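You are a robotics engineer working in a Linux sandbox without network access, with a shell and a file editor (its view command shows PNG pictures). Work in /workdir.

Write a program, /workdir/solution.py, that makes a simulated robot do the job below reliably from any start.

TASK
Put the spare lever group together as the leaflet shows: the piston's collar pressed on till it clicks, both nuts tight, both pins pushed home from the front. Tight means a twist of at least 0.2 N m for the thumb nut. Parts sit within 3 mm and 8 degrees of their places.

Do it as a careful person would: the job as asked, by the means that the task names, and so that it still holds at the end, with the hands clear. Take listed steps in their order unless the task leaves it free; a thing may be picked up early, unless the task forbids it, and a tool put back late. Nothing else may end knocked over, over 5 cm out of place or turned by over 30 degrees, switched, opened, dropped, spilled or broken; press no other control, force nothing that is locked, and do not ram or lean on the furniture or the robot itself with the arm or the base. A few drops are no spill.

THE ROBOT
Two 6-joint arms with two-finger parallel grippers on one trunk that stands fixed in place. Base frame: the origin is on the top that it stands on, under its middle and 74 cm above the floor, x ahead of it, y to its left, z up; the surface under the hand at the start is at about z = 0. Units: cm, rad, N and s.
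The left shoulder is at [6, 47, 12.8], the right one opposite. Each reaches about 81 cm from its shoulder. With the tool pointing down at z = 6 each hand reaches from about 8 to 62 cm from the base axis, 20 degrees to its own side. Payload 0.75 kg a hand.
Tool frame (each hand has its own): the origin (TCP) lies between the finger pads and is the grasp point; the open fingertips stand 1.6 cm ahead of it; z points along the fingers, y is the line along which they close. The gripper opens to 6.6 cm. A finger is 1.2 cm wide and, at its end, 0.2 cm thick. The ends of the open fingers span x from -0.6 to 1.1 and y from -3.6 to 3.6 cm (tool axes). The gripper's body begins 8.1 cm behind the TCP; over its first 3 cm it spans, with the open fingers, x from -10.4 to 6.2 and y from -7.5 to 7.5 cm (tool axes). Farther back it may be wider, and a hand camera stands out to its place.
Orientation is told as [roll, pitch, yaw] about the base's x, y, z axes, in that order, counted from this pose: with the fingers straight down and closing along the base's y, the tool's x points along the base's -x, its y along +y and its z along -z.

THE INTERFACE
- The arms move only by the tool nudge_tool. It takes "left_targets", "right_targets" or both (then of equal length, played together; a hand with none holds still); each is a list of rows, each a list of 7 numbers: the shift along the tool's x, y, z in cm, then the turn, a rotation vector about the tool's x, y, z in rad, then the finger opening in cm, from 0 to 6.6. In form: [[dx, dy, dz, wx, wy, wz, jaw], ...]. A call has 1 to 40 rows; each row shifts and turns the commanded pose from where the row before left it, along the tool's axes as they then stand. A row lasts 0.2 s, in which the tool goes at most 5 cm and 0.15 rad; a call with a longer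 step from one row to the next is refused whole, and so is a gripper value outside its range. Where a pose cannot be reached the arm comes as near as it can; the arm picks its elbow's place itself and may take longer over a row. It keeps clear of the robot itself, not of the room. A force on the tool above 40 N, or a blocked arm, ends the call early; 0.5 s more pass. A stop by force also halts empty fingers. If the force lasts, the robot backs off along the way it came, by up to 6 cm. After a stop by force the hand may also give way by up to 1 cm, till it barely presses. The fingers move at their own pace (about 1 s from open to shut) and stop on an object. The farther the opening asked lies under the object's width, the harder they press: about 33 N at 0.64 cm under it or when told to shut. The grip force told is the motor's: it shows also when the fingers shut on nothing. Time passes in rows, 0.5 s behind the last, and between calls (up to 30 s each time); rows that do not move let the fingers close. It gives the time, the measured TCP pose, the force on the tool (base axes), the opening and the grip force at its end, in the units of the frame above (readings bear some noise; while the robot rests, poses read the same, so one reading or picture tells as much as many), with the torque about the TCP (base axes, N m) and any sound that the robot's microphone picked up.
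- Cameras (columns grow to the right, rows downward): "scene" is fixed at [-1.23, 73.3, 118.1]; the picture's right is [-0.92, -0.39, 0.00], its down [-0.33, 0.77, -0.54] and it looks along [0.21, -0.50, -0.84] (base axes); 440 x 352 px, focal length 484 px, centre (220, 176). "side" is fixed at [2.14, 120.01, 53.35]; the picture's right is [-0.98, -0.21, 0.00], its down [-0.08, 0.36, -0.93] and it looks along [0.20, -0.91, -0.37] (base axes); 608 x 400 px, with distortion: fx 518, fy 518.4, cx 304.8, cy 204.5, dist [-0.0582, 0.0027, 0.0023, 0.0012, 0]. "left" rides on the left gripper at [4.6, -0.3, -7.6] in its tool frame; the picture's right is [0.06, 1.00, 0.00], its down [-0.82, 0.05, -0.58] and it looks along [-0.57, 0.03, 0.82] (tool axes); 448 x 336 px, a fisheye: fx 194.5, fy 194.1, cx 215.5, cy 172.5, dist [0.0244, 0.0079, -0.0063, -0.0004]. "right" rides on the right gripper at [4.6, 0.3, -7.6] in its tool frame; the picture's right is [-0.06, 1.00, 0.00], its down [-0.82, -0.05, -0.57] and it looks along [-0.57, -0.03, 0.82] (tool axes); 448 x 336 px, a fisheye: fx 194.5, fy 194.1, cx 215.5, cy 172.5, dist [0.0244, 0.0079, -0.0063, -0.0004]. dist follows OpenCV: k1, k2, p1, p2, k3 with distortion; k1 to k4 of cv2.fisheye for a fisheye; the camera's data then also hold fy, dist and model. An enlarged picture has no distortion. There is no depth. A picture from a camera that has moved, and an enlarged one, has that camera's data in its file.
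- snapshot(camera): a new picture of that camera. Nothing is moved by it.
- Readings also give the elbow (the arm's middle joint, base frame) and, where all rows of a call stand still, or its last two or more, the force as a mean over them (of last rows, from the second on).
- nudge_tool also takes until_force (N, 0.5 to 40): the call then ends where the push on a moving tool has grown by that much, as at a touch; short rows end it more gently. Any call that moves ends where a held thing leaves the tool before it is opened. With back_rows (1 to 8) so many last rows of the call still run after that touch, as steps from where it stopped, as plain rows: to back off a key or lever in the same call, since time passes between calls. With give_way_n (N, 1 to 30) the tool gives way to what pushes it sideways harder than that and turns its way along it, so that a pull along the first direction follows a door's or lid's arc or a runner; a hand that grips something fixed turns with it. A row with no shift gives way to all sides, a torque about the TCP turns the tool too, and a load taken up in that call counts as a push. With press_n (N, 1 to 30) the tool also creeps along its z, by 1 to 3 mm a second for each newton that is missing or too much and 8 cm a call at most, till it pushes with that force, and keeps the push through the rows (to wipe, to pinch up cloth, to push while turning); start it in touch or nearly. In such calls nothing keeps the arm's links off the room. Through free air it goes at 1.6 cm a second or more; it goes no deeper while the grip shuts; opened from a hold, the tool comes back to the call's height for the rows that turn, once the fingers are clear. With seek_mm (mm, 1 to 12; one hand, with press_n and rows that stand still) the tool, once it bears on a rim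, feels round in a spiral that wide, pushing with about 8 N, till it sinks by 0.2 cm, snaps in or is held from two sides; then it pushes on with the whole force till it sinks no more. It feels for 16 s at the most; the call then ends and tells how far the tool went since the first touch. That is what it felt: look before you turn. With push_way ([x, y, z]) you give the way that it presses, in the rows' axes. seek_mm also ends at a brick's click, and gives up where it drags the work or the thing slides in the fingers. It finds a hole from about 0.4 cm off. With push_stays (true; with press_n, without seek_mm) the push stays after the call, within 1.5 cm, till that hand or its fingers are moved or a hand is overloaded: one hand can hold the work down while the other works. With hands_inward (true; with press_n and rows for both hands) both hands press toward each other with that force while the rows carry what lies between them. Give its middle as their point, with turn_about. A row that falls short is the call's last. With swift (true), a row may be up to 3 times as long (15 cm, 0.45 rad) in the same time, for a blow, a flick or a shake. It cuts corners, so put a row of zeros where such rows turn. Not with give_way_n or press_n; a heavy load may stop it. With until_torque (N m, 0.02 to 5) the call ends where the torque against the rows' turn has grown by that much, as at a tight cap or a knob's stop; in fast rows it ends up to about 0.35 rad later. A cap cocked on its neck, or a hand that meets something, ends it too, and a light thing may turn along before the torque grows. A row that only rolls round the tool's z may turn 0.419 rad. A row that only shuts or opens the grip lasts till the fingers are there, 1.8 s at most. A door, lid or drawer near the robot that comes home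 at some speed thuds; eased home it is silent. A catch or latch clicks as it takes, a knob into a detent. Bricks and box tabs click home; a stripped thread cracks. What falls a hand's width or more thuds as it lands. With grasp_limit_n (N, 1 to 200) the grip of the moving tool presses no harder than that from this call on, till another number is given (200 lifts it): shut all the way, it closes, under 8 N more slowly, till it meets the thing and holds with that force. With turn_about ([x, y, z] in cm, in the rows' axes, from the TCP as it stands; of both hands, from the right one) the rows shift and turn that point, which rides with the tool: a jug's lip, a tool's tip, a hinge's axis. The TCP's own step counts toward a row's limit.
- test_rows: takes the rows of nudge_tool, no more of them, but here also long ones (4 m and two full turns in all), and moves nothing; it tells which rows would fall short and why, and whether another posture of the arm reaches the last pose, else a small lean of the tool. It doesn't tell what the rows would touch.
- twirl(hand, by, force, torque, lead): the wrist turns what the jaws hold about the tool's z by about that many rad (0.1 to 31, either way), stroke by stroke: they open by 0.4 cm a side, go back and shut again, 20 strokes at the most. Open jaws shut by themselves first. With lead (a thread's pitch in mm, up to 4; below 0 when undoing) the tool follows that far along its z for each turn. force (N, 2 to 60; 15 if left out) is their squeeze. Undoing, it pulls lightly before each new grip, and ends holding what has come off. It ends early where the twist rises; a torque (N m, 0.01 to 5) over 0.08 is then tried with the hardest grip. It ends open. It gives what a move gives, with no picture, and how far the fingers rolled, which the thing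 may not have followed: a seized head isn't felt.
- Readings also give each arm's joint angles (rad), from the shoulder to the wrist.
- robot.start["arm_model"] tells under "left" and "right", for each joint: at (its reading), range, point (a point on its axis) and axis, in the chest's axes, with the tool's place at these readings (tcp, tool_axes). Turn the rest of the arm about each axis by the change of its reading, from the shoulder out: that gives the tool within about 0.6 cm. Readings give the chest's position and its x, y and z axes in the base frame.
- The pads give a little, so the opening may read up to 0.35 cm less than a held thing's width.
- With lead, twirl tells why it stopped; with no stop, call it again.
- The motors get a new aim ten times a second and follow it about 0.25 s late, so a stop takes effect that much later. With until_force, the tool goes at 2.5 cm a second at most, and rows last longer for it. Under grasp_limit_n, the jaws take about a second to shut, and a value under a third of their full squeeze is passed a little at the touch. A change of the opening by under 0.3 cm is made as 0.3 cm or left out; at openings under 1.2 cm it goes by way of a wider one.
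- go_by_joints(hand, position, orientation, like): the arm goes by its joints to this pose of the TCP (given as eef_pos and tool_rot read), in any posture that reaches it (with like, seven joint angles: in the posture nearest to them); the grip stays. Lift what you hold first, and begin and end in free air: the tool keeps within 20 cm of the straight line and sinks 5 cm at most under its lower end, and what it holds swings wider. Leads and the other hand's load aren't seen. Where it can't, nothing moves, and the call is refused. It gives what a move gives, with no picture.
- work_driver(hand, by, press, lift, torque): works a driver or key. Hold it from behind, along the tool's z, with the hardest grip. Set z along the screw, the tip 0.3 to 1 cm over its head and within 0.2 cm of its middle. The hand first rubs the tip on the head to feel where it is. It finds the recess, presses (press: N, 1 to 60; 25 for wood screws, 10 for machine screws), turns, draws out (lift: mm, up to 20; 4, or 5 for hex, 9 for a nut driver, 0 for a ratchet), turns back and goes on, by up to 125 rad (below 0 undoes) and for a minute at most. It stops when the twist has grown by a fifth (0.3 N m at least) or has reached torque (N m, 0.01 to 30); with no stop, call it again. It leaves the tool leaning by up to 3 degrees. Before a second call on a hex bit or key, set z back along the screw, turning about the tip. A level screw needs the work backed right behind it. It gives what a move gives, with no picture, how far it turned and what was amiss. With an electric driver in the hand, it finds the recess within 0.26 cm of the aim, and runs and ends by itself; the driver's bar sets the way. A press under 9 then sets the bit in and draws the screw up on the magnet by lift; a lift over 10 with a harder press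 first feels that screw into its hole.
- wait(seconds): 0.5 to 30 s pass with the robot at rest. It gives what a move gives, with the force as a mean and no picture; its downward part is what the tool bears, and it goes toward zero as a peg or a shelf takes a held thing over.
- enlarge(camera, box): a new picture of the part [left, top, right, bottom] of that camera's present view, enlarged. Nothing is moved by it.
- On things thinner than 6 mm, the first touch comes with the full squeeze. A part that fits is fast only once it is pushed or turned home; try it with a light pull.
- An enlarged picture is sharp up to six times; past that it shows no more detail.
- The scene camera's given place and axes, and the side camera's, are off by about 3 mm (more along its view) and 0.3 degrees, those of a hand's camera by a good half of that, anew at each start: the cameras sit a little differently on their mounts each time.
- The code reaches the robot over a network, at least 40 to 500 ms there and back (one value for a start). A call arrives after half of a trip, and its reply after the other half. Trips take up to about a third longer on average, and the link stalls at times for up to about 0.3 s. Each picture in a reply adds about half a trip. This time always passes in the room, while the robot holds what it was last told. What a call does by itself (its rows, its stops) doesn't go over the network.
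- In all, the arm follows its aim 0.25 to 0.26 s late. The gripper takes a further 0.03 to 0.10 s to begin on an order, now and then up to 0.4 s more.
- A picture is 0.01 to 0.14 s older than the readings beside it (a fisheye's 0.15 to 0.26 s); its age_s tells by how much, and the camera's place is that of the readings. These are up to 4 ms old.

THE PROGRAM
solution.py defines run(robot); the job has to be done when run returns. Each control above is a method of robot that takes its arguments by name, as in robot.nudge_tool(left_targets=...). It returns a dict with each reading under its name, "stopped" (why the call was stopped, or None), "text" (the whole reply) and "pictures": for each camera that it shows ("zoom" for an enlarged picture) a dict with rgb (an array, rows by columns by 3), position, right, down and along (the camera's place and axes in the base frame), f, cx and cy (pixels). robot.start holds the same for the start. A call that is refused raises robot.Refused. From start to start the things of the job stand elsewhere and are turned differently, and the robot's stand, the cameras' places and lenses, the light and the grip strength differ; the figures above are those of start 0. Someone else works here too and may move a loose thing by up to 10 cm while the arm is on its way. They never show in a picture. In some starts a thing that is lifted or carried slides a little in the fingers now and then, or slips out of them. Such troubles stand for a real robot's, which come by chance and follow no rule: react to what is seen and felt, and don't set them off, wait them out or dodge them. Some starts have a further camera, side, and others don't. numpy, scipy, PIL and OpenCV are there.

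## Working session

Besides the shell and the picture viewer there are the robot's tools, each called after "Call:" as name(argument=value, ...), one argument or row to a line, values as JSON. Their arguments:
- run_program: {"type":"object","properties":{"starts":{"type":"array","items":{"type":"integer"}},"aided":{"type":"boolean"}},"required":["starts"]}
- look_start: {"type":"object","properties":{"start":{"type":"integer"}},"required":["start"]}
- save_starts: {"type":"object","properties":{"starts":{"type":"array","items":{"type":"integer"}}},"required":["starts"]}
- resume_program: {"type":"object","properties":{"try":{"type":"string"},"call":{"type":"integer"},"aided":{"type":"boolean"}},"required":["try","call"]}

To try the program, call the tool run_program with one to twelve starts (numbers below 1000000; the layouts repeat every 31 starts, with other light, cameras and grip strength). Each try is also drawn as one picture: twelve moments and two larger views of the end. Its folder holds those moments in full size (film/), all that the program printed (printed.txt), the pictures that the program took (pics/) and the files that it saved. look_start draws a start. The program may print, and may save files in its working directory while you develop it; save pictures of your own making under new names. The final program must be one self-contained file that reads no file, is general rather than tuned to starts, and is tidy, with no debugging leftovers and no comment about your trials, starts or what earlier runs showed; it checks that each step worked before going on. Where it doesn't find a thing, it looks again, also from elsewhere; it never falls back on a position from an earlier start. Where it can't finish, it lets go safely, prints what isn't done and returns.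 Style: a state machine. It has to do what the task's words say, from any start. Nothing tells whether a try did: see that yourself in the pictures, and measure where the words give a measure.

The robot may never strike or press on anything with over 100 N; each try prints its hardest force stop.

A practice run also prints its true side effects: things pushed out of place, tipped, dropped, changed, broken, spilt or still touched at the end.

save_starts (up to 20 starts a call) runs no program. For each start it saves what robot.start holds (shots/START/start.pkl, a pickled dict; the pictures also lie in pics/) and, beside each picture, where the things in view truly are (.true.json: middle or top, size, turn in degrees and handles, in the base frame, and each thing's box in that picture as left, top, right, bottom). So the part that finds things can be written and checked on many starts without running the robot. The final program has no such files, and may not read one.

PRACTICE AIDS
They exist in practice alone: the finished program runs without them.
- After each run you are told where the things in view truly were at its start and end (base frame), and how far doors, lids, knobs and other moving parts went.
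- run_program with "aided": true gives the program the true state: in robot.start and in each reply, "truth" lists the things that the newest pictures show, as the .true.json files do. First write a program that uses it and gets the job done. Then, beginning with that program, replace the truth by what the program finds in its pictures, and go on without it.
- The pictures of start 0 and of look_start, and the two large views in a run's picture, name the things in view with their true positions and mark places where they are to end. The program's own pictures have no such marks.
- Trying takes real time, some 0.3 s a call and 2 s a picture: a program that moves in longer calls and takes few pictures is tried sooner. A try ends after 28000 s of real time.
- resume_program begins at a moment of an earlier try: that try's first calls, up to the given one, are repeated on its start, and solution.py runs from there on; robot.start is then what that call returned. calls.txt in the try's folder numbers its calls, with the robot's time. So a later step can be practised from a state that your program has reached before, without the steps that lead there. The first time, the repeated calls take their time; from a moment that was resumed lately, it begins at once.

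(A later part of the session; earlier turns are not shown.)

View /workdir/runs/091_start1022/film.png

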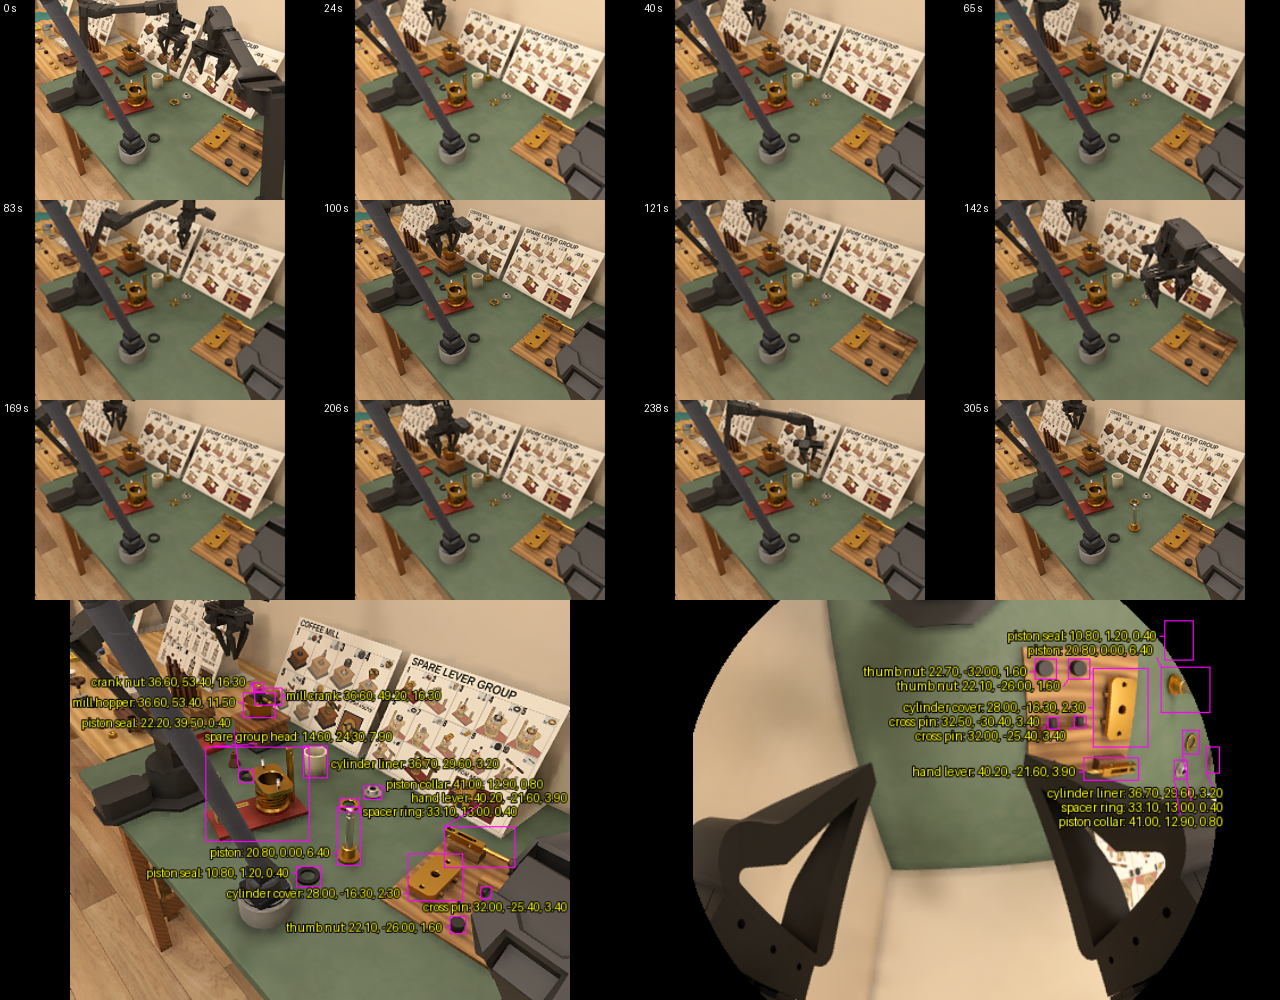

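```bash
cd /workdir && wc -l src/*.py && cat src/g_plan.py src/j_hands.py
```

```text
   116 src/a_geom.py
   152 src/b_shapes.py
   234 src/c_parts.py
   197 src/d_vision.py
   140 src/e_belief.py
   213 src/f_arms.py
   229 src/g_plan.py
   168 src/h_moves.py
   201 src/h_views.py
   216 src/i_cell.py
   216 src/i_find.py
   297 src/j_hands.py
   297 src/k_fit.py
   209 src/l_job.py
  2885 total
# ---------------------------------------------------------------- grips

class Grip:
    """The tool's pose in a part's frame, the part's width there, and how much this grip is to be avoided."""

    def __init__(self, pose, width, cost):
        self.pose, self.width, self.cost = pose, width, cost


def pinch(point, width, lean, azimuth=0.0, depth=0.0, cost=0.0, at=np.eye(4), ends=PINCH):
    """A grip from above, leaning about the line along which the fingers close; their ends go `depth` past `point`."""
    R = rot_z(azimuth) @ DOWNWARD @ rot_y(math.radians(lean))
    return Grip(at @ frame(R, point + R @ (depth * UP - ends)), width, cost)


def poke(z, width, lean, cost, at=np.eye(4)):
    """A pose of the fingers in which the lower corners of their ends bear on a face at height z."""
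    return pinch((0, 0, z), width, lean, cost=cost, at=at, ends=PINCH - (0.45 * np.clip(lean / 10, -1, 1), 0, 0))


ON_ROLL_AXIS = PINCH * (0, 0, 1)
USUAL_LEANS = (0, 8, -8, 16, -16, 24, -24, 32, -32, -40)
HEAD_UP = frame(rot_x(math.pi))  # a pin's frame, turned over
PIN_LEANS = [(sign * lean, ((lean - 50) / 40) ** 2 + tip_hidden)
             for lean in (75, 65, 55, 45, 30, 15) for sign, tip_hidden in ((-1, 0), (1, 0.7))]
LYING_GRIPS = {LINER: ((3.4, 5.43, 0.0), (1.2, 5.43, 1.5), (5.0, 5.43, 2.0)),  # z, width and cost
               PISTON: ((4.3, 1.6, 0.0), (2.0, 2.78, 2.0), (7.5, 1.6, 3.2))}


def grips_for(kind, pose):
    """The grips for a part of this kind that lies at this pose."""
    def upright(z, width, leans=USUAL_LEANS, x=0.0, y=0.0, cost=0.0, depth=0.0, **more):
        return [pinch((x, y, z + (0 if depth else 0.45 * abs(math.sin(math.radians(lean))))), width, lean, depth=depth,
                      cost=cost + (lean / 30) ** 2, **more) for lean in leans]

    if is_tipped(kind, pose):
        return [pinch((0, 0, z), width, sign * lean, math.pi / 2, 0.9 if kind is LINER else 0.6, cost + ((lean - 45) / 50) ** 2)
                for z, width, cost in LYING_GRIPS[kind] for lean in range(30, 141, 10) for sign in (1, -1)]
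    if kind is LINER:
        return upright(6.25, 6.0, depth=1.1)
    if kind is PISTON:
        return upright(11.45, 0.8) + [g for a in range(12) for g in upright(9.6, 1.6, azimuth=a * math.pi / 12, cost=0.6)]
    perched = pose[2, 3] > 0.1
    if kind in (SEAL, SPACER):
        by_its_wall = upright(0.25, kind.high[0] - 1.44, (0, 16, -16, 32, -32, 45), y=kind.high[0] / 2 + 0.72, cost=2.0)
        return upright(0.25, 2 * kind.high[0]) + by_its_wall * int(perched)
    if kind is COLLAR:
        return upright(0.7, 2.7, USUAL_LEANS + (40, 48, 56) * int(perched))
    if kind is NUT:
        return upright(0.6, 2.6, ends=ON_ROLL_AXIS)
    if kind is COVER:
        return [g for y in np.arange(-3.5, 3.6, 0.5) for g in upright(
            0.25, 5.8, range(-45, 36, 5), y=y, azimuth=math.pi / 2, cost=(y / 2) ** 2)]
    if kind is LEVER:
        return [g for a in (0, math.pi) for g in upright(-0.3, 1.68, x=1.7, azimuth=a)]
    from_the_tip = [(sign * lean, 1 + lean / 90) for lean in range(90, 151, 12) for sign in (1, -1) if pose[2, 3] < 2]
    return [pinch((0, 0, 0.95), 1.38, lean, depth=0.35, cost=cost, at=HEAD_UP) for lean, cost in PIN_LEANS + from_the_tip]


def turns_of(kind, count=24):
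    """The turns about its z that leave a part as it is."""
    return [flat(0, 0, 0, a) for a in np.linspace(0, 2 * math.pi, kind.symmetry or count, endpoint=False)]


# ---------------------------------------------------------------- postures and ways

FINGER_ROOM = np.tile(np.minimum(0.25 * (PINCH[2] - FINGER_SKIN[:, 2]), 1.2) + 0.1, 2)
LINK_RADIUS, FREE_AIR, TRAVEL_HEIGHTS = 4.5, 1.8, (17.5, 20.5, 24.0, 28.5)
NO_LOAD = np.zeros((0, 3))
BETWEEN_FINGERS = PINCH - np.outer(np.arange(0, 8, 1.5), UP)


def posture_cost(arm, q):
    """Low for postures far from the arm's limits, above all from a straight elbow, with the forearm little rolled."""
    near = np.r_[np.minimum(q - JOINT_LOW, JOINT_HIGH - q) / (0.3, 0.2, 0.3, 0.3, 0.3, 0.4),
                 (SHOULDER_LIFTS - arm.burden(q)) / 12]
    straight = max(0.0, 1.0 + ELBOW_SET - q[2])
    return float((np.maximum(1 - near, 0) ** 2).sum() + 14 * straight ** 2 + 0.03 * q[5] ** 2 + 0.2 * q[3] ** 2)


def link_clearance(arm, links, room):
    away = np.linalg.norm(links[:, :2] - arm.shoulder[:2], axis=1) > 18
    return room.distance(links[away], 10.0).min() - LINK_RADIUS if away.any() else 5.0


def elbow_room(arm, q, width, room, own=None):
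    """The least share of the room that each part of the hand would like; `own` is the thing between the fingers."""
    fingers, palm, links = arm.outline_at(q, width)
    shares = [(room.distance(fingers, 2.0) / FINGER_ROOM).min(), room.distance(palm, 3.0).min() / 2.5,
              link_clearance(arm, links, room) / 2.5]
    return min(shares + ([own.distance(palm, 1.5).min() / 1.0] if own else []))


def clearance(arm, q, width, room, load):
    fingers, palm, links = arm.outline_at(q, width)
    points = np.vstack([fingers[::3], palm, carry(arm.pose_at(q), np.vstack([load, BETWEEN_FINGERS]))])
    return min(room.distance(points).min(), link_clearance(arm, links, room) + 1.0)


def leaned_into_reach(arm, tool, pivot, bend=0.62):
    """The posture for a pose, with the hand leaning about `pivot` if it has to, to reach it or to keep the elbow's `bend`."""
    axis = unit(np.cross(pivot - arm.shoulder, UP)) * np.sign(norm((pivot - arm.shoulder)[:2]) - 32)
    for lean in np.radians(np.arange(0, 39, 1.5)):
        q = arm.reach(shift(*pivot) @ frame(rot(axis * lean)) @ shift(*-pivot) @ tool)
        if q is not None and q[2] > ELBOW_SET + bend:
            return q
    return None


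def way_out(arm, tool, back, width, room, load=NO_LOAD, rise=0.0):
    """Postures from a pose out into free air: straight by `back`, then up by `rise` at least. None if there is no way."""
    way = [arm.reach(shift(*back * t) @ tool, 0.8) for t in np.linspace(0, 1, int(norm(back) / 1.5) + 2)]
    if any(q is None for q in way):
        return None
    tool = shift(*back) @ tool
    hanging = carry(tool, np.vstack([load, PINCH]))
    pivot = np.r_[carry(tool, PINCH)[:2], hanging[:, 2].min()]
    for height in np.arange(1.5, 26, 1.5):
        q = leaned_into_reach(arm, shift(z=height) @ tool, pivot + UP * height)
        if q is None or elbow_room(arm, q, width, room) < 0.15:
            return None
        way.append(q)
        if height >= rise and clearance(arm, q, width, room, load) >= FREE_AIR:
            return way
    return None


class Stand:
    """How an arm stands to hold a part at some pose: the part's turn, the way out from there, and the cost."""

    def __init__(self, turn, way, cost):
        self.turn, self.way, self.cost = turn, way, cost


def best_stand(arm, pose, kind, grip, back, width, room, loaded, limit=9.0, slack=0.0):
    """The best way to hold a part of this kind at `pose` with this grip, or None."""
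    options = []
    for turn in turns_of(kind):
        q, drawn_back = (arm.reach(shift(*back * t) @ pose @ turn @ grip.pose, slack) for t in (0, 1))
        if q is not None and drawn_back is not None:
            options.append((max(posture_cost(arm, q), posture_cost(arm, drawn_back)), q, turn))
    own = Room(posed(pose, kind.solids), table=False)
    load = carry(inv(grip.pose), kind.points) if loaded else NO_LOAD
    options.sort(key=lambda o: o[0])
    rated = []
    for _ in range(6):
        while options and options[0][0] < min([limit] + [r[0] for r in rated]):
            cost, q, turn = options.pop(0)
            share = elbow_room(arm, q, width, room, own)
            if share > 0.15:
                rated.append((cost + 4 * max(0.0, 1 - share) ** 2 + 20 * max(0.0, 0.27 - share), turn))
        rated.sort(key=lambda r: r[0])
        if not rated or rated[0][0] >= limit:
            break
        cost, turn = rated.pop(0)
        way = way_out(arm, pose @ turn @ grip.pose, back, width, room, load)
        if way and any(way_up(arm, way[-1], width, room, load, height, 1.8) for height in TRAVEL_HEIGHTS[1:3]):
            return Stand(turn, way, cost)
    return None


def lowest(arm, q, load):
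    return carry(arm.pose_at(q), np.vstack([load, PINCH]))[:, 2].min()


def lifted(arm, q, load, height):
    """The posture with the hand straight above, leaning if it has to, and all that hangs above `height`."""
    tool, rise = arm.pose_at(q), height - lowest(arm, q, load)
    above = leaned_into_reach(arm, shift(z=rise) @ tool, carry(tool, PINCH) + UP * rise) if rise > 0 else q
    return swung_up(arm, q, load, height) if above is None or np.abs(above - q).max() > 1.0 else above


def swung_up(arm, q, load, height):
    """The posture with the arm swung up about the shoulder till all that hangs is above `height`."""
    q = q.copy()
    while lowest(arm, q, load) < height and q[1] > JOINT_LOW[1] + 0.3:
        q[1] -= 0.03
        q[4] = min(q[4] + 0.03, max(q[4], JOINT_HIGH[4] - 0.05))
        if q[1] + q[2] > 2.2:
            q[2] -= 0.03
            q[4] = min(q[4] + 0.03, JOINT_HIGH[4] - 0.05)
    return q


def free_way(arm, postures, width, room, load, margin):
    """Whether straight lines in joint space through these postures keep clear by `margin`, or less near the ends."""
    ends = [(arm.pose_at(q)[:3, 3], clearance(arm, q, width, room, load) - 0.4) for q in (postures[0], postures[-1])]
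    slack = max(0.3, arm.excess(postures[0]), arm.excess(postures[-1]))
    for a, b in zip(postures, postures[1:]):
        count = int(np.abs((b - a) * (55, 55, 40, 20, 20, 12)).max() / 2.0) + 1
        for t in np.arange(1, count + 1) / count:
            q = a + (b - a) * t
            wanted = min([margin] + [spare + 0.2 * norm(arm.pose_at(q)[:3, 3] - end) for end, spare in ends])
            if arm.excess(q) > slack + 0.01 or clearance(arm, q, width, room, load) < wanted:
                return False
    return True


def way_up(arm, q, width, room, load, height, margin):
    """Postures from `q` in free air up to a height, by a step aside if something overhangs. None if there is no way."""
    def climbs():
        yield [lifted(arm, q, load, height)]
        yield [swung_up(arm, q, load, height)]
        for distance, angle in itertools.product((3, 6, 10), np.arange(8) * math.pi / 4):
            aside = arm.reach(shift(*rot_z(angle)[:, 0] * distance + UP * 1.5) @ arm.pose_at(q))
            if aside is not None:
                yield [aside, lifted(arm, aside, load, height)]

    for stops in climbs():
        if (arm.excess(stops[-1]) <= max(0.3, arm.excess(q)) and clearance(arm, stops[-1], width, room, load) > margin
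                and free_way(arm, [q, *stops], width, room, load, margin)):
            return stops
    return None


def route(arm, goal, width, room, load):
    """The postures up and over the top of what stands on the table, and those down to `goal`; None if there is no way."""
    start = arm.q
    if norm(arm.pose_at(start)[:3, 3] - arm.pose_at(goal)[:3, 3]) < 7 and free_way(arm, [start, goal], width, room, load, 3.0):
        return [], [goal]
    for margin, height in itertools.product((3.0, 1.5), TRAVEL_HEIGHTS):
        up = way_up(arm, start, width, room, load, height, margin)
        down = up and way_up(arm, goal, width, room, load, height, margin)
        for pull in (0, 0.3, 0.6) if down else ():
            drawn = [np.clip(swung_up(arm, q + (0, -pull, pull, 0, 0, 0), load, height), JOINT_LOW, JOINT_HIGH)
                     for q in (up[-1], down[-1]) if pull]
            if free_way(arm, [up[-1], *drawn, down[-1]], width, room, load, margin):
                return [*up, *drawn, down[-1]], [*down[:-1], goal]
    return None
# ---------------------------------------------------------------- taking, carrying and setting down

SOFT_GRIP_N = 4.0
LOAD_SAG = (0, 0.3, 0.25, 0, 0.15, 0)
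LEADS = {PIN: (0, 0, 2.5), LEVER: (POST_X / 2, 0, -0.8)}  # the point of a part that goes in first
AIMS_ASIDE = 0.13 * np.array([(0, 0), (0, 0), (0, 1), (0, -1), (1, 0), (-1, 0)])  # of one try after the other at a gate


def slip(pose, slide, swing):
    """The covariance of a held part's pose if it slides between the fingers, and swings about the line between them."""
    lever = lever_to(pose[:3, 3], PINCH - 0.3 * UP)
    return lever @ np.diag([slide, slide / 6, slide, swing / 4, swing, swing / 4]) ** 2 @ lever.T


class Hands(Finder):
    """The cell with the skills that all parts need."""

    def rooms(self, thing):
        return {arm: self.room(arm, [thing], alone=True) for arm in self.arms}

    def reckon_with(self, kg):
        for arm in self.arms:
            arm.payload = kg

    def look(self, arm, things, points=None, least=0.36):
        """Measure things in one picture from the hand; gives a fit or None for each."""
        if points is None:
            points = np.vstack([carry(t.world(), HEAD_TOP) if t.kind is HEAD else t.points() for t in things])
        picture = self.picture(arm.camera, points, 190 if things[0].kind is NUT else 90)
        return [self.measure(picture, arm.camera, thing, least) for thing in things]

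    def sight(self, arm, thing):
        """Measure a thing that is about to be handled; if it is not near where it was, it is lost."""
        turn_shows = thing.kind.symmetry > 0 or not (thing.berth or stands_up(thing.world()))
        for across, least in ((0.1, 0.36), (1.0, 0.5)):
            self.belief.loosen(thing, spread(across, 0, 0, 0.1 * across * turn_shows))
            if self.look(arm, [thing], least=least)[0]:
                return
        if thing.berth and self.is_hidden(arm.camera, thing):
            raise Trouble(f"the {thing.kind.name} is hidden")
        thing.lose()
        raise Trouble(f"the {thing.kind.name} is not where it was")

    def sight_all(self, arm, things):
        for thing, fit in zip(things, self.look(arm, things)):
            if fit is None:
                self.sight(arm, thing)

    def look_at_load(self, arm, guides=()):
        """See how the part lies in the fingers now; the first of the `guides` has to be seen too."""
        self.belief.loosen(arm.held, slip(arm.held.pose, 0.06, 0.015))
        groups = [[arm.held], guides] if arm.held.kind is PIN else [[arm.held, *guides]]  # a pin is too thin for a wide view
        fits = [fit for things in groups if things for fit in self.look(arm, things)]
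        if fits[0] is None and not self.find_load(arm):
            raise Trouble(f"the {arm.held.kind.name} is not seen in the hand")
        if guides and fits[1] is None and not self.is_hidden(arm.camera, guides[0]):
            self.sight(arm, guides[0])

    def find_load(self, arm):
        """Look for a held part that has slid or swung far in the fingers."""
        thing, camera = arm.held, arm.camera
        poses = [shift(*PINCH) @ frame(rot_y(a)) @ shift(*-PINCH) @ thing.pose for a in np.arange(-4, 5) * 0.17]
        picture = self.picture(camera, carry(arm.world(), np.vstack([carry(pose, thing.kind.points) for pose in poses])))
        axes, blockers = in_axes(camera.pose[:3, :3].T), self.blockers(camera, thing)
        fits = [locate(picture, thing.body(), inv(camera.pose) @ pose, axes @ slip(pose, 0.35, 0.07) @ axes.T, blockers, tries=2)
                for pose in poses]
        best = max((fit for fit in fits if fit and fit.count >= 20), key=lambda fit: fit.score, default=None)
        if best is None or best.score < 0.42:
            return False
        pose = camera.pose @ best.pose
        thing.put(pose, slip(pose, 0.2, 0.05), arm)
        return self.look(arm, [thing])[0] is not None

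    def approach(self, arm, goal):
        """Travel to a posture just above the parts, with the other arm out of the way."""
        self.park(self.other(arm))
        self.travel(arm, goal, self.check_table)

    def inspect(self, thing):
        """Look down on a long part that has fallen: it may lie higher, more tilted or farther along than it seemed."""
        arm = min(self.arms, key=lambda arm: norm(thing.middle() - arm.shoulder))
        ahead, inward = (thing.middle() - arm.shoulder)[:2] * (1, -np.sign(arm.shoulder[1]))
        radius = np.clip(math.hypot(ahead, inward) - 4, 19, 46)
        self.approach(arm, station(arm, math.degrees(math.atan2(inward, ahead)), radius))
        self.belief.loosen(thing, spread(1.2, 1.2, 0.08, 0.06))
        self.look(arm, [thing], thing.surroundings(2.5), 0.45)
        thing.correct(np.r_[UP * max(0.0, -thing.points()[:, 2].min()), 0, 0, 0])

    def take(self, thing, move):
        """Come down on a part, looking at it till it is seen to lie still, grip it and lift it into free air."""
        arm, grip, kind, berth = move.arm, move.grip, thing.kind, thing.berth
        room = self.room(arm, [thing], alone=True)

        def tool():
            return thing.world() @ move.take.turn @ grip.pose

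        def back():
            return way_off(kind, thing.world(), grip, berth)

        self.set_jaw(arm, wide_for(grip))
        self.approach(arm, (way_out(arm, tool(), back(), arm.jaw, room, rise=4.0) or move.take.way)[-1])
        if thing.holder:
            self.sight(arm, thing.holder)
        self.sight(arm, thing)
        if kind is PISTON and not berth:
            self.sight_tongue(arm.camera, thing)
        if thing.astray:
            self.creep_down(arm, thing, tool, back)
        for _ in range(5):
            self.settle(arm, shift(*back()) @ tool(), tolerance=0.3, slack=0.5, tries=2, speed=1.2)
            before = thing.middle()
            self.sight(arm, thing)
            if norm(thing.middle() - before) < 0.3:
                break
        self.settle(arm, shift(*back()) @ tool(), way=-unit(back()), tolerance=0.12, slack=0.4)
        arm.lane = unit(back())
        if self.ease(arm, tool(), 0.9) > 0.35:
            raise Trouble(f"the fingers met something beside the {kind.name}")
        self.settle(arm, tool(), tolerance=0.16, slack=0.17, tries=2)
        out = back()
        self.play(arm, arm.rows_to_rest())
        self.set_jaw(arm, 0.0, grasp_limit_n=SOFT_GRIP_N if kind is SEAL or kind is PIN and berth else 200)
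        if not -(0.8 if kind is SEAL else 0.6) < arm.width - grip.width < 0.3:
            if thing.astray:
                thing.lose()
            raise Trouble(f"the grip on the {kind.name} is {arm.width:.2f} cm wide")
        pose, thing.taken_from = inv(arm.world()) @ thing.world() @ move.take.turn, thing.whereabouts()
        pose[1, 3] = inv(grip.pose)[1, 3]
        thing.put(pose, slip(pose, 0.1, 0.03) + spread(0.04, 0.04, 0.012, 0.015), arm)
        arm.held, arm.grip_width = thing, max(arm.width, grip.width)
        arm.doubt_aim(LOAD_SAG)
        if kind is PIN and berth:
            self.draw_out(arm, berth, move.take.turn)
            out = arm.lane = UP
        way = way_out(arm, arm.world(), out, arm.width, room, self.load_of(arm))
        if way is None:
            raise Trouble(f"no way to lift the {kind.name}")
        self.drive(arm, way[1:], 0.8)
        self.look_at_load(arm)

    def creep_down(self, arm, thing, tool, back):
        """A fallen part may lie close to others: look at them too, and come down between them slowly."""
        for other in [t for t in self.things if not (t is thing or t.lost or t.holder)]:
            if Room(other.solids(), table=False).distance(thing.points()).min() < 5:
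                self.look(arm, [other])
        self.sight(arm, thing)
        way = way_out(arm, tool(), back(), arm.jaw, self.room(arm, [thing], alone=True))
        if way is None:
            raise Trouble(f"no room for the hand at the {thing.kind.name}")
        self.settle(arm, arm.pose_at(way[-1]), tolerance=0.15, slack=0.5, tries=3, speed=1.0)
        arm.lane = UP
        if self.ease(arm, shift(*back()) @ tool(), 1.5) > 0.6:
            raise Trouble(f"the hand met something above the {thing.kind.name}")

    def draw_out(self, arm, berth, turn):
        """Pull the lightly held pin from its hole bit by bit; if it binds and its holder follows, put it back."""
        pin, way, start = arm.held, berth.way(), arm.world()
        for pull in (1.0, 2.0, 3.3):
            self.ease(arm, shift(*way * pull - UP * 0.02) @ start, 0.55)
            self.belief.loosen(pin, slip(pin.pose, 0.1, 0.05))
            self.doubt_place(berth, 0.5)
            picture = self.picture(arm.camera, np.vstack([pin.points(), carry(berth.world(), CUBE * 3.5)]))
            holder_seen = self.measure(picture, arm.camera, berth.holder, 0.45)
            self.measure(picture, arm.camera, pin)
            if not holder_seen or (pin.world() - berth.world())[:3, 3] @ way < pull - 0.65:
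                self.ease(arm, start, 0.55)
                self.doubt_place(berth, 0.5)
                self.let_go(arm, berth, turn)
                raise Trouble("the pin does not come out")
        self.play(arm, arm.rows_to_rest() + [STILL] * 3, grasp_limit_n=200)

    def bring(self, arm, place, guides=()):
        """Carry the held part to the start of its way in, and through each gate; gives the turn that it has there."""
        thing, kind = arm.held, arm.held.kind
        stand, drop = stand_with_load(arm, place, self.room(arm, alone=True), 30.0)
        if stand is None:
            raise Trouble(f"the {kind.name} cannot be brought to its place in this grip")

        def tool(distance, aside=(0, 0)):
            return shift(*turn_onto(UP, place.way()) @ (*aside, 0)) @ place.world(distance) @ stand.turn @ inv(thing.pose)

        def lead():
            return carry(thing.pose, LEADS.get(kind, (0, 0, 0)))

        def reaches(goal, step, within):
            return self.miss(arm, goal, lead(), -place.way())[1] < 0.15 or self.ease(arm, goal, step, lead()) < within

        def passes(gate, end, aside):
            self.look_at_load(arm, guides)
            self.settle(arm, tool(gate + 0.35, aside), lead(), -place.way())
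            for distance in place.bends():
                self.ease(arm, tool(distance, aside), 0.7, lead())
            if reaches(tool(max(gate - 0.65, end), aside), 1.2, 0.3) and reaches(tool(end, aside), 0.9, 0.5):
                return True
            self.ease(arm, tool(min(gate + 1.2, place.back)), 1.2, lead())
            self.belief.loosen(thing, slip(thing.pose, 0.1, 0.04))
            self.doubt_after_push(place)
            return False

        self.approach(arm, stand.way[-1])
        self.doubt_place(place)
        self.look_at_load(arm, guides)
        self.settle(arm, tool(place.back), lead(), -place.way(), tolerance=0.25, slack=0.3, tries=2, speed=1.0)
        arm.lane = place.way()
        for gate, end in zip(place.gates, [gate + 0.6 for gate in place.gates[1:]] + [drop]):
            if not any(passes(gate, end, aside) for aside in AIMS_ASIDE):
                raise Trouble(f"the {kind.name} does not go in")
        if not place.gates:
            reaches(tool(drop), 0.8, 0.5)
        return stand.turn

    def doubt_place(self, place, slid=0.1):
        """What a place stands on may have slid a little."""
        base = place.holder
        while base and base.holder:
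            base = base.holder
        if base:
            self.belief.loosen(base, spread(slid, 0, 0, 0.08 * slid))

    def doubt_after_push(self, place):
        self.doubt_place(place)
        if place.slides:
            self.belief.loosen(place.holder, np.diag([0.2 + 0.5 * abs(place.slid()), 0, 0, 0, 0, 0]) ** 2)

    def let_go(self, arm, place, turn):
        """Open the fingers a little, and draw the hand back into free air."""
        thing = arm.held
        self.play(arm, arm.rows_to_rest())
        self.set_jaw(arm, loose_for(arm.grip_width), rows=3, grasp_limit_n=200)
        arm.held = None
        self.reckon_with(0.0)
        arm.doubt_aim(LOAD_SAG)
        if place.holder:
            thing.put(place.pose @ turn, spread(0.05, 0.05, 0.005, 0.02), place.holder, place)
        else:
            thing.put(place.pose @ turn, spread(0.3, 0.02, 0.003, 0.05))
        self.withdraw(arm, [thing])

    def set_down(self, arm, anyhow=False):
        """Set the held part down on a free spot in a pose of rest, or `anyhow` as it hangs; tells whether it was."""
        thing, room = arm.held, self.room(arm, alone=True)
        with suppress(Trouble):
            self.look_at_load(arm)
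        hanging = frame(DOWNWARD) @ thing.pose
        hanging[:3, 3] -= carry(hanging, thing.kind.points).min(0)
        for rest, limit in itertools.product(rests_of(thing.kind, TIPPED) + [hanging] * anyhow, (2.0, 30.0)):
            for spot in free_spots(thing.kind, rest, room, thing.middle()[:2])[::7]:
                stand, drop = stand_with_load(arm, spot, room, limit)
                if stand:
                    self.approach(arm, stand.way[-1])
                    self.ease(arm, spot.world(drop) @ stand.turn @ inv(thing.pose), 0.9)
                    self.let_go(arm, spot, stand.turn)
                    return True
        return False

    def withdraw(self, arm, near):
        """Back off the way the hand came till it is past the things that it is `near`, then go up into free air."""
        load, axis, room = self.load_of(arm), arm.lane, self.room(arm, near)
        ends = (carry(arm.world(), np.vstack([load, finger_points(arm.width)])) @ axis).min()
        past = max([0.5] + [(t.points() @ axis).max() - ends + 0.6 for t in near])
        past = past if axis[2] > 0.9 else min(past, 3.3)
        for distance in (past, 0.6 * past, 0.3 * past, 0.3):
            way = way_out(arm, arm.world(), axis * distance, arm.width, room, load, rise=2.0)
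            if way:
                arm.lane = UP
                return self.drive(arm, way[1:], 1.0)
        raise Trouble(f"no way out for the {arm.name} hand")

    def retreat(self, arm):
        """Get the hand into free air from wherever it was stopped."""
        free = clearance(arm, arm.q, arm.width, self.room(arm), self.load_of(arm)) > FREE_AIR - 0.5
        if free and lowest(arm, arm.q, NO_LOAD) > 8 and (arm.held or arm.jaw > 0):
            return
        if not arm.held and arm.jaw < JAW_MAX:
            self.set_jaw(arm, arm.width + 0.8, rows=3, grasp_limit_n=200)
        hand = carry(arm.world(), np.vstack([self.load_of(arm), finger_points(arm.width)]))
        near = [t for t in self.things if t.placed and t is not arm.held
                and Room(t.solids(), table=False).distance(hand).min() < 0.6]
        try:
            self.withdraw(arm, near)
        except Trouble:
            self.play(arm, [[*map(float, arm.world()[2, :3]), 0.0, 0.0, 0.0]] * 6)
            arm.forget_aim()
            arm.lane = UP

    def check_load(self, arm, place):
        """If the fingers have shut, the part has gone on into the `place` that it was entering, or else it is lost."""
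        thing = arm.held
        if (not thing or self.attempt(arm, [STILL] * 3)
                or arm.width > max(arm.grip_width - (1.5 if thing.kind is SEAL else 0.5), 0.2)):
            return
        arm.held, M, rest = None, thing.world(), rest_of(thing.kind)
        below = flat(M[0, 3], M[1, 3], 0, yaw_of(M @ inv(rest))) @ rest
        thing.put(place.pose, spread(0.05, 0.05, 0.005, 0.02), place.holder, place if place.holder else None)
        if not place.has_entered(M):
            over_place, thing.may_have_fallen = norm((M - place.world())[:2, 3]) < 1.5, True
            thing.lose([thing.taken_from, (below, None, None)] + [thing.whereabouts()] * int(over_place))
```

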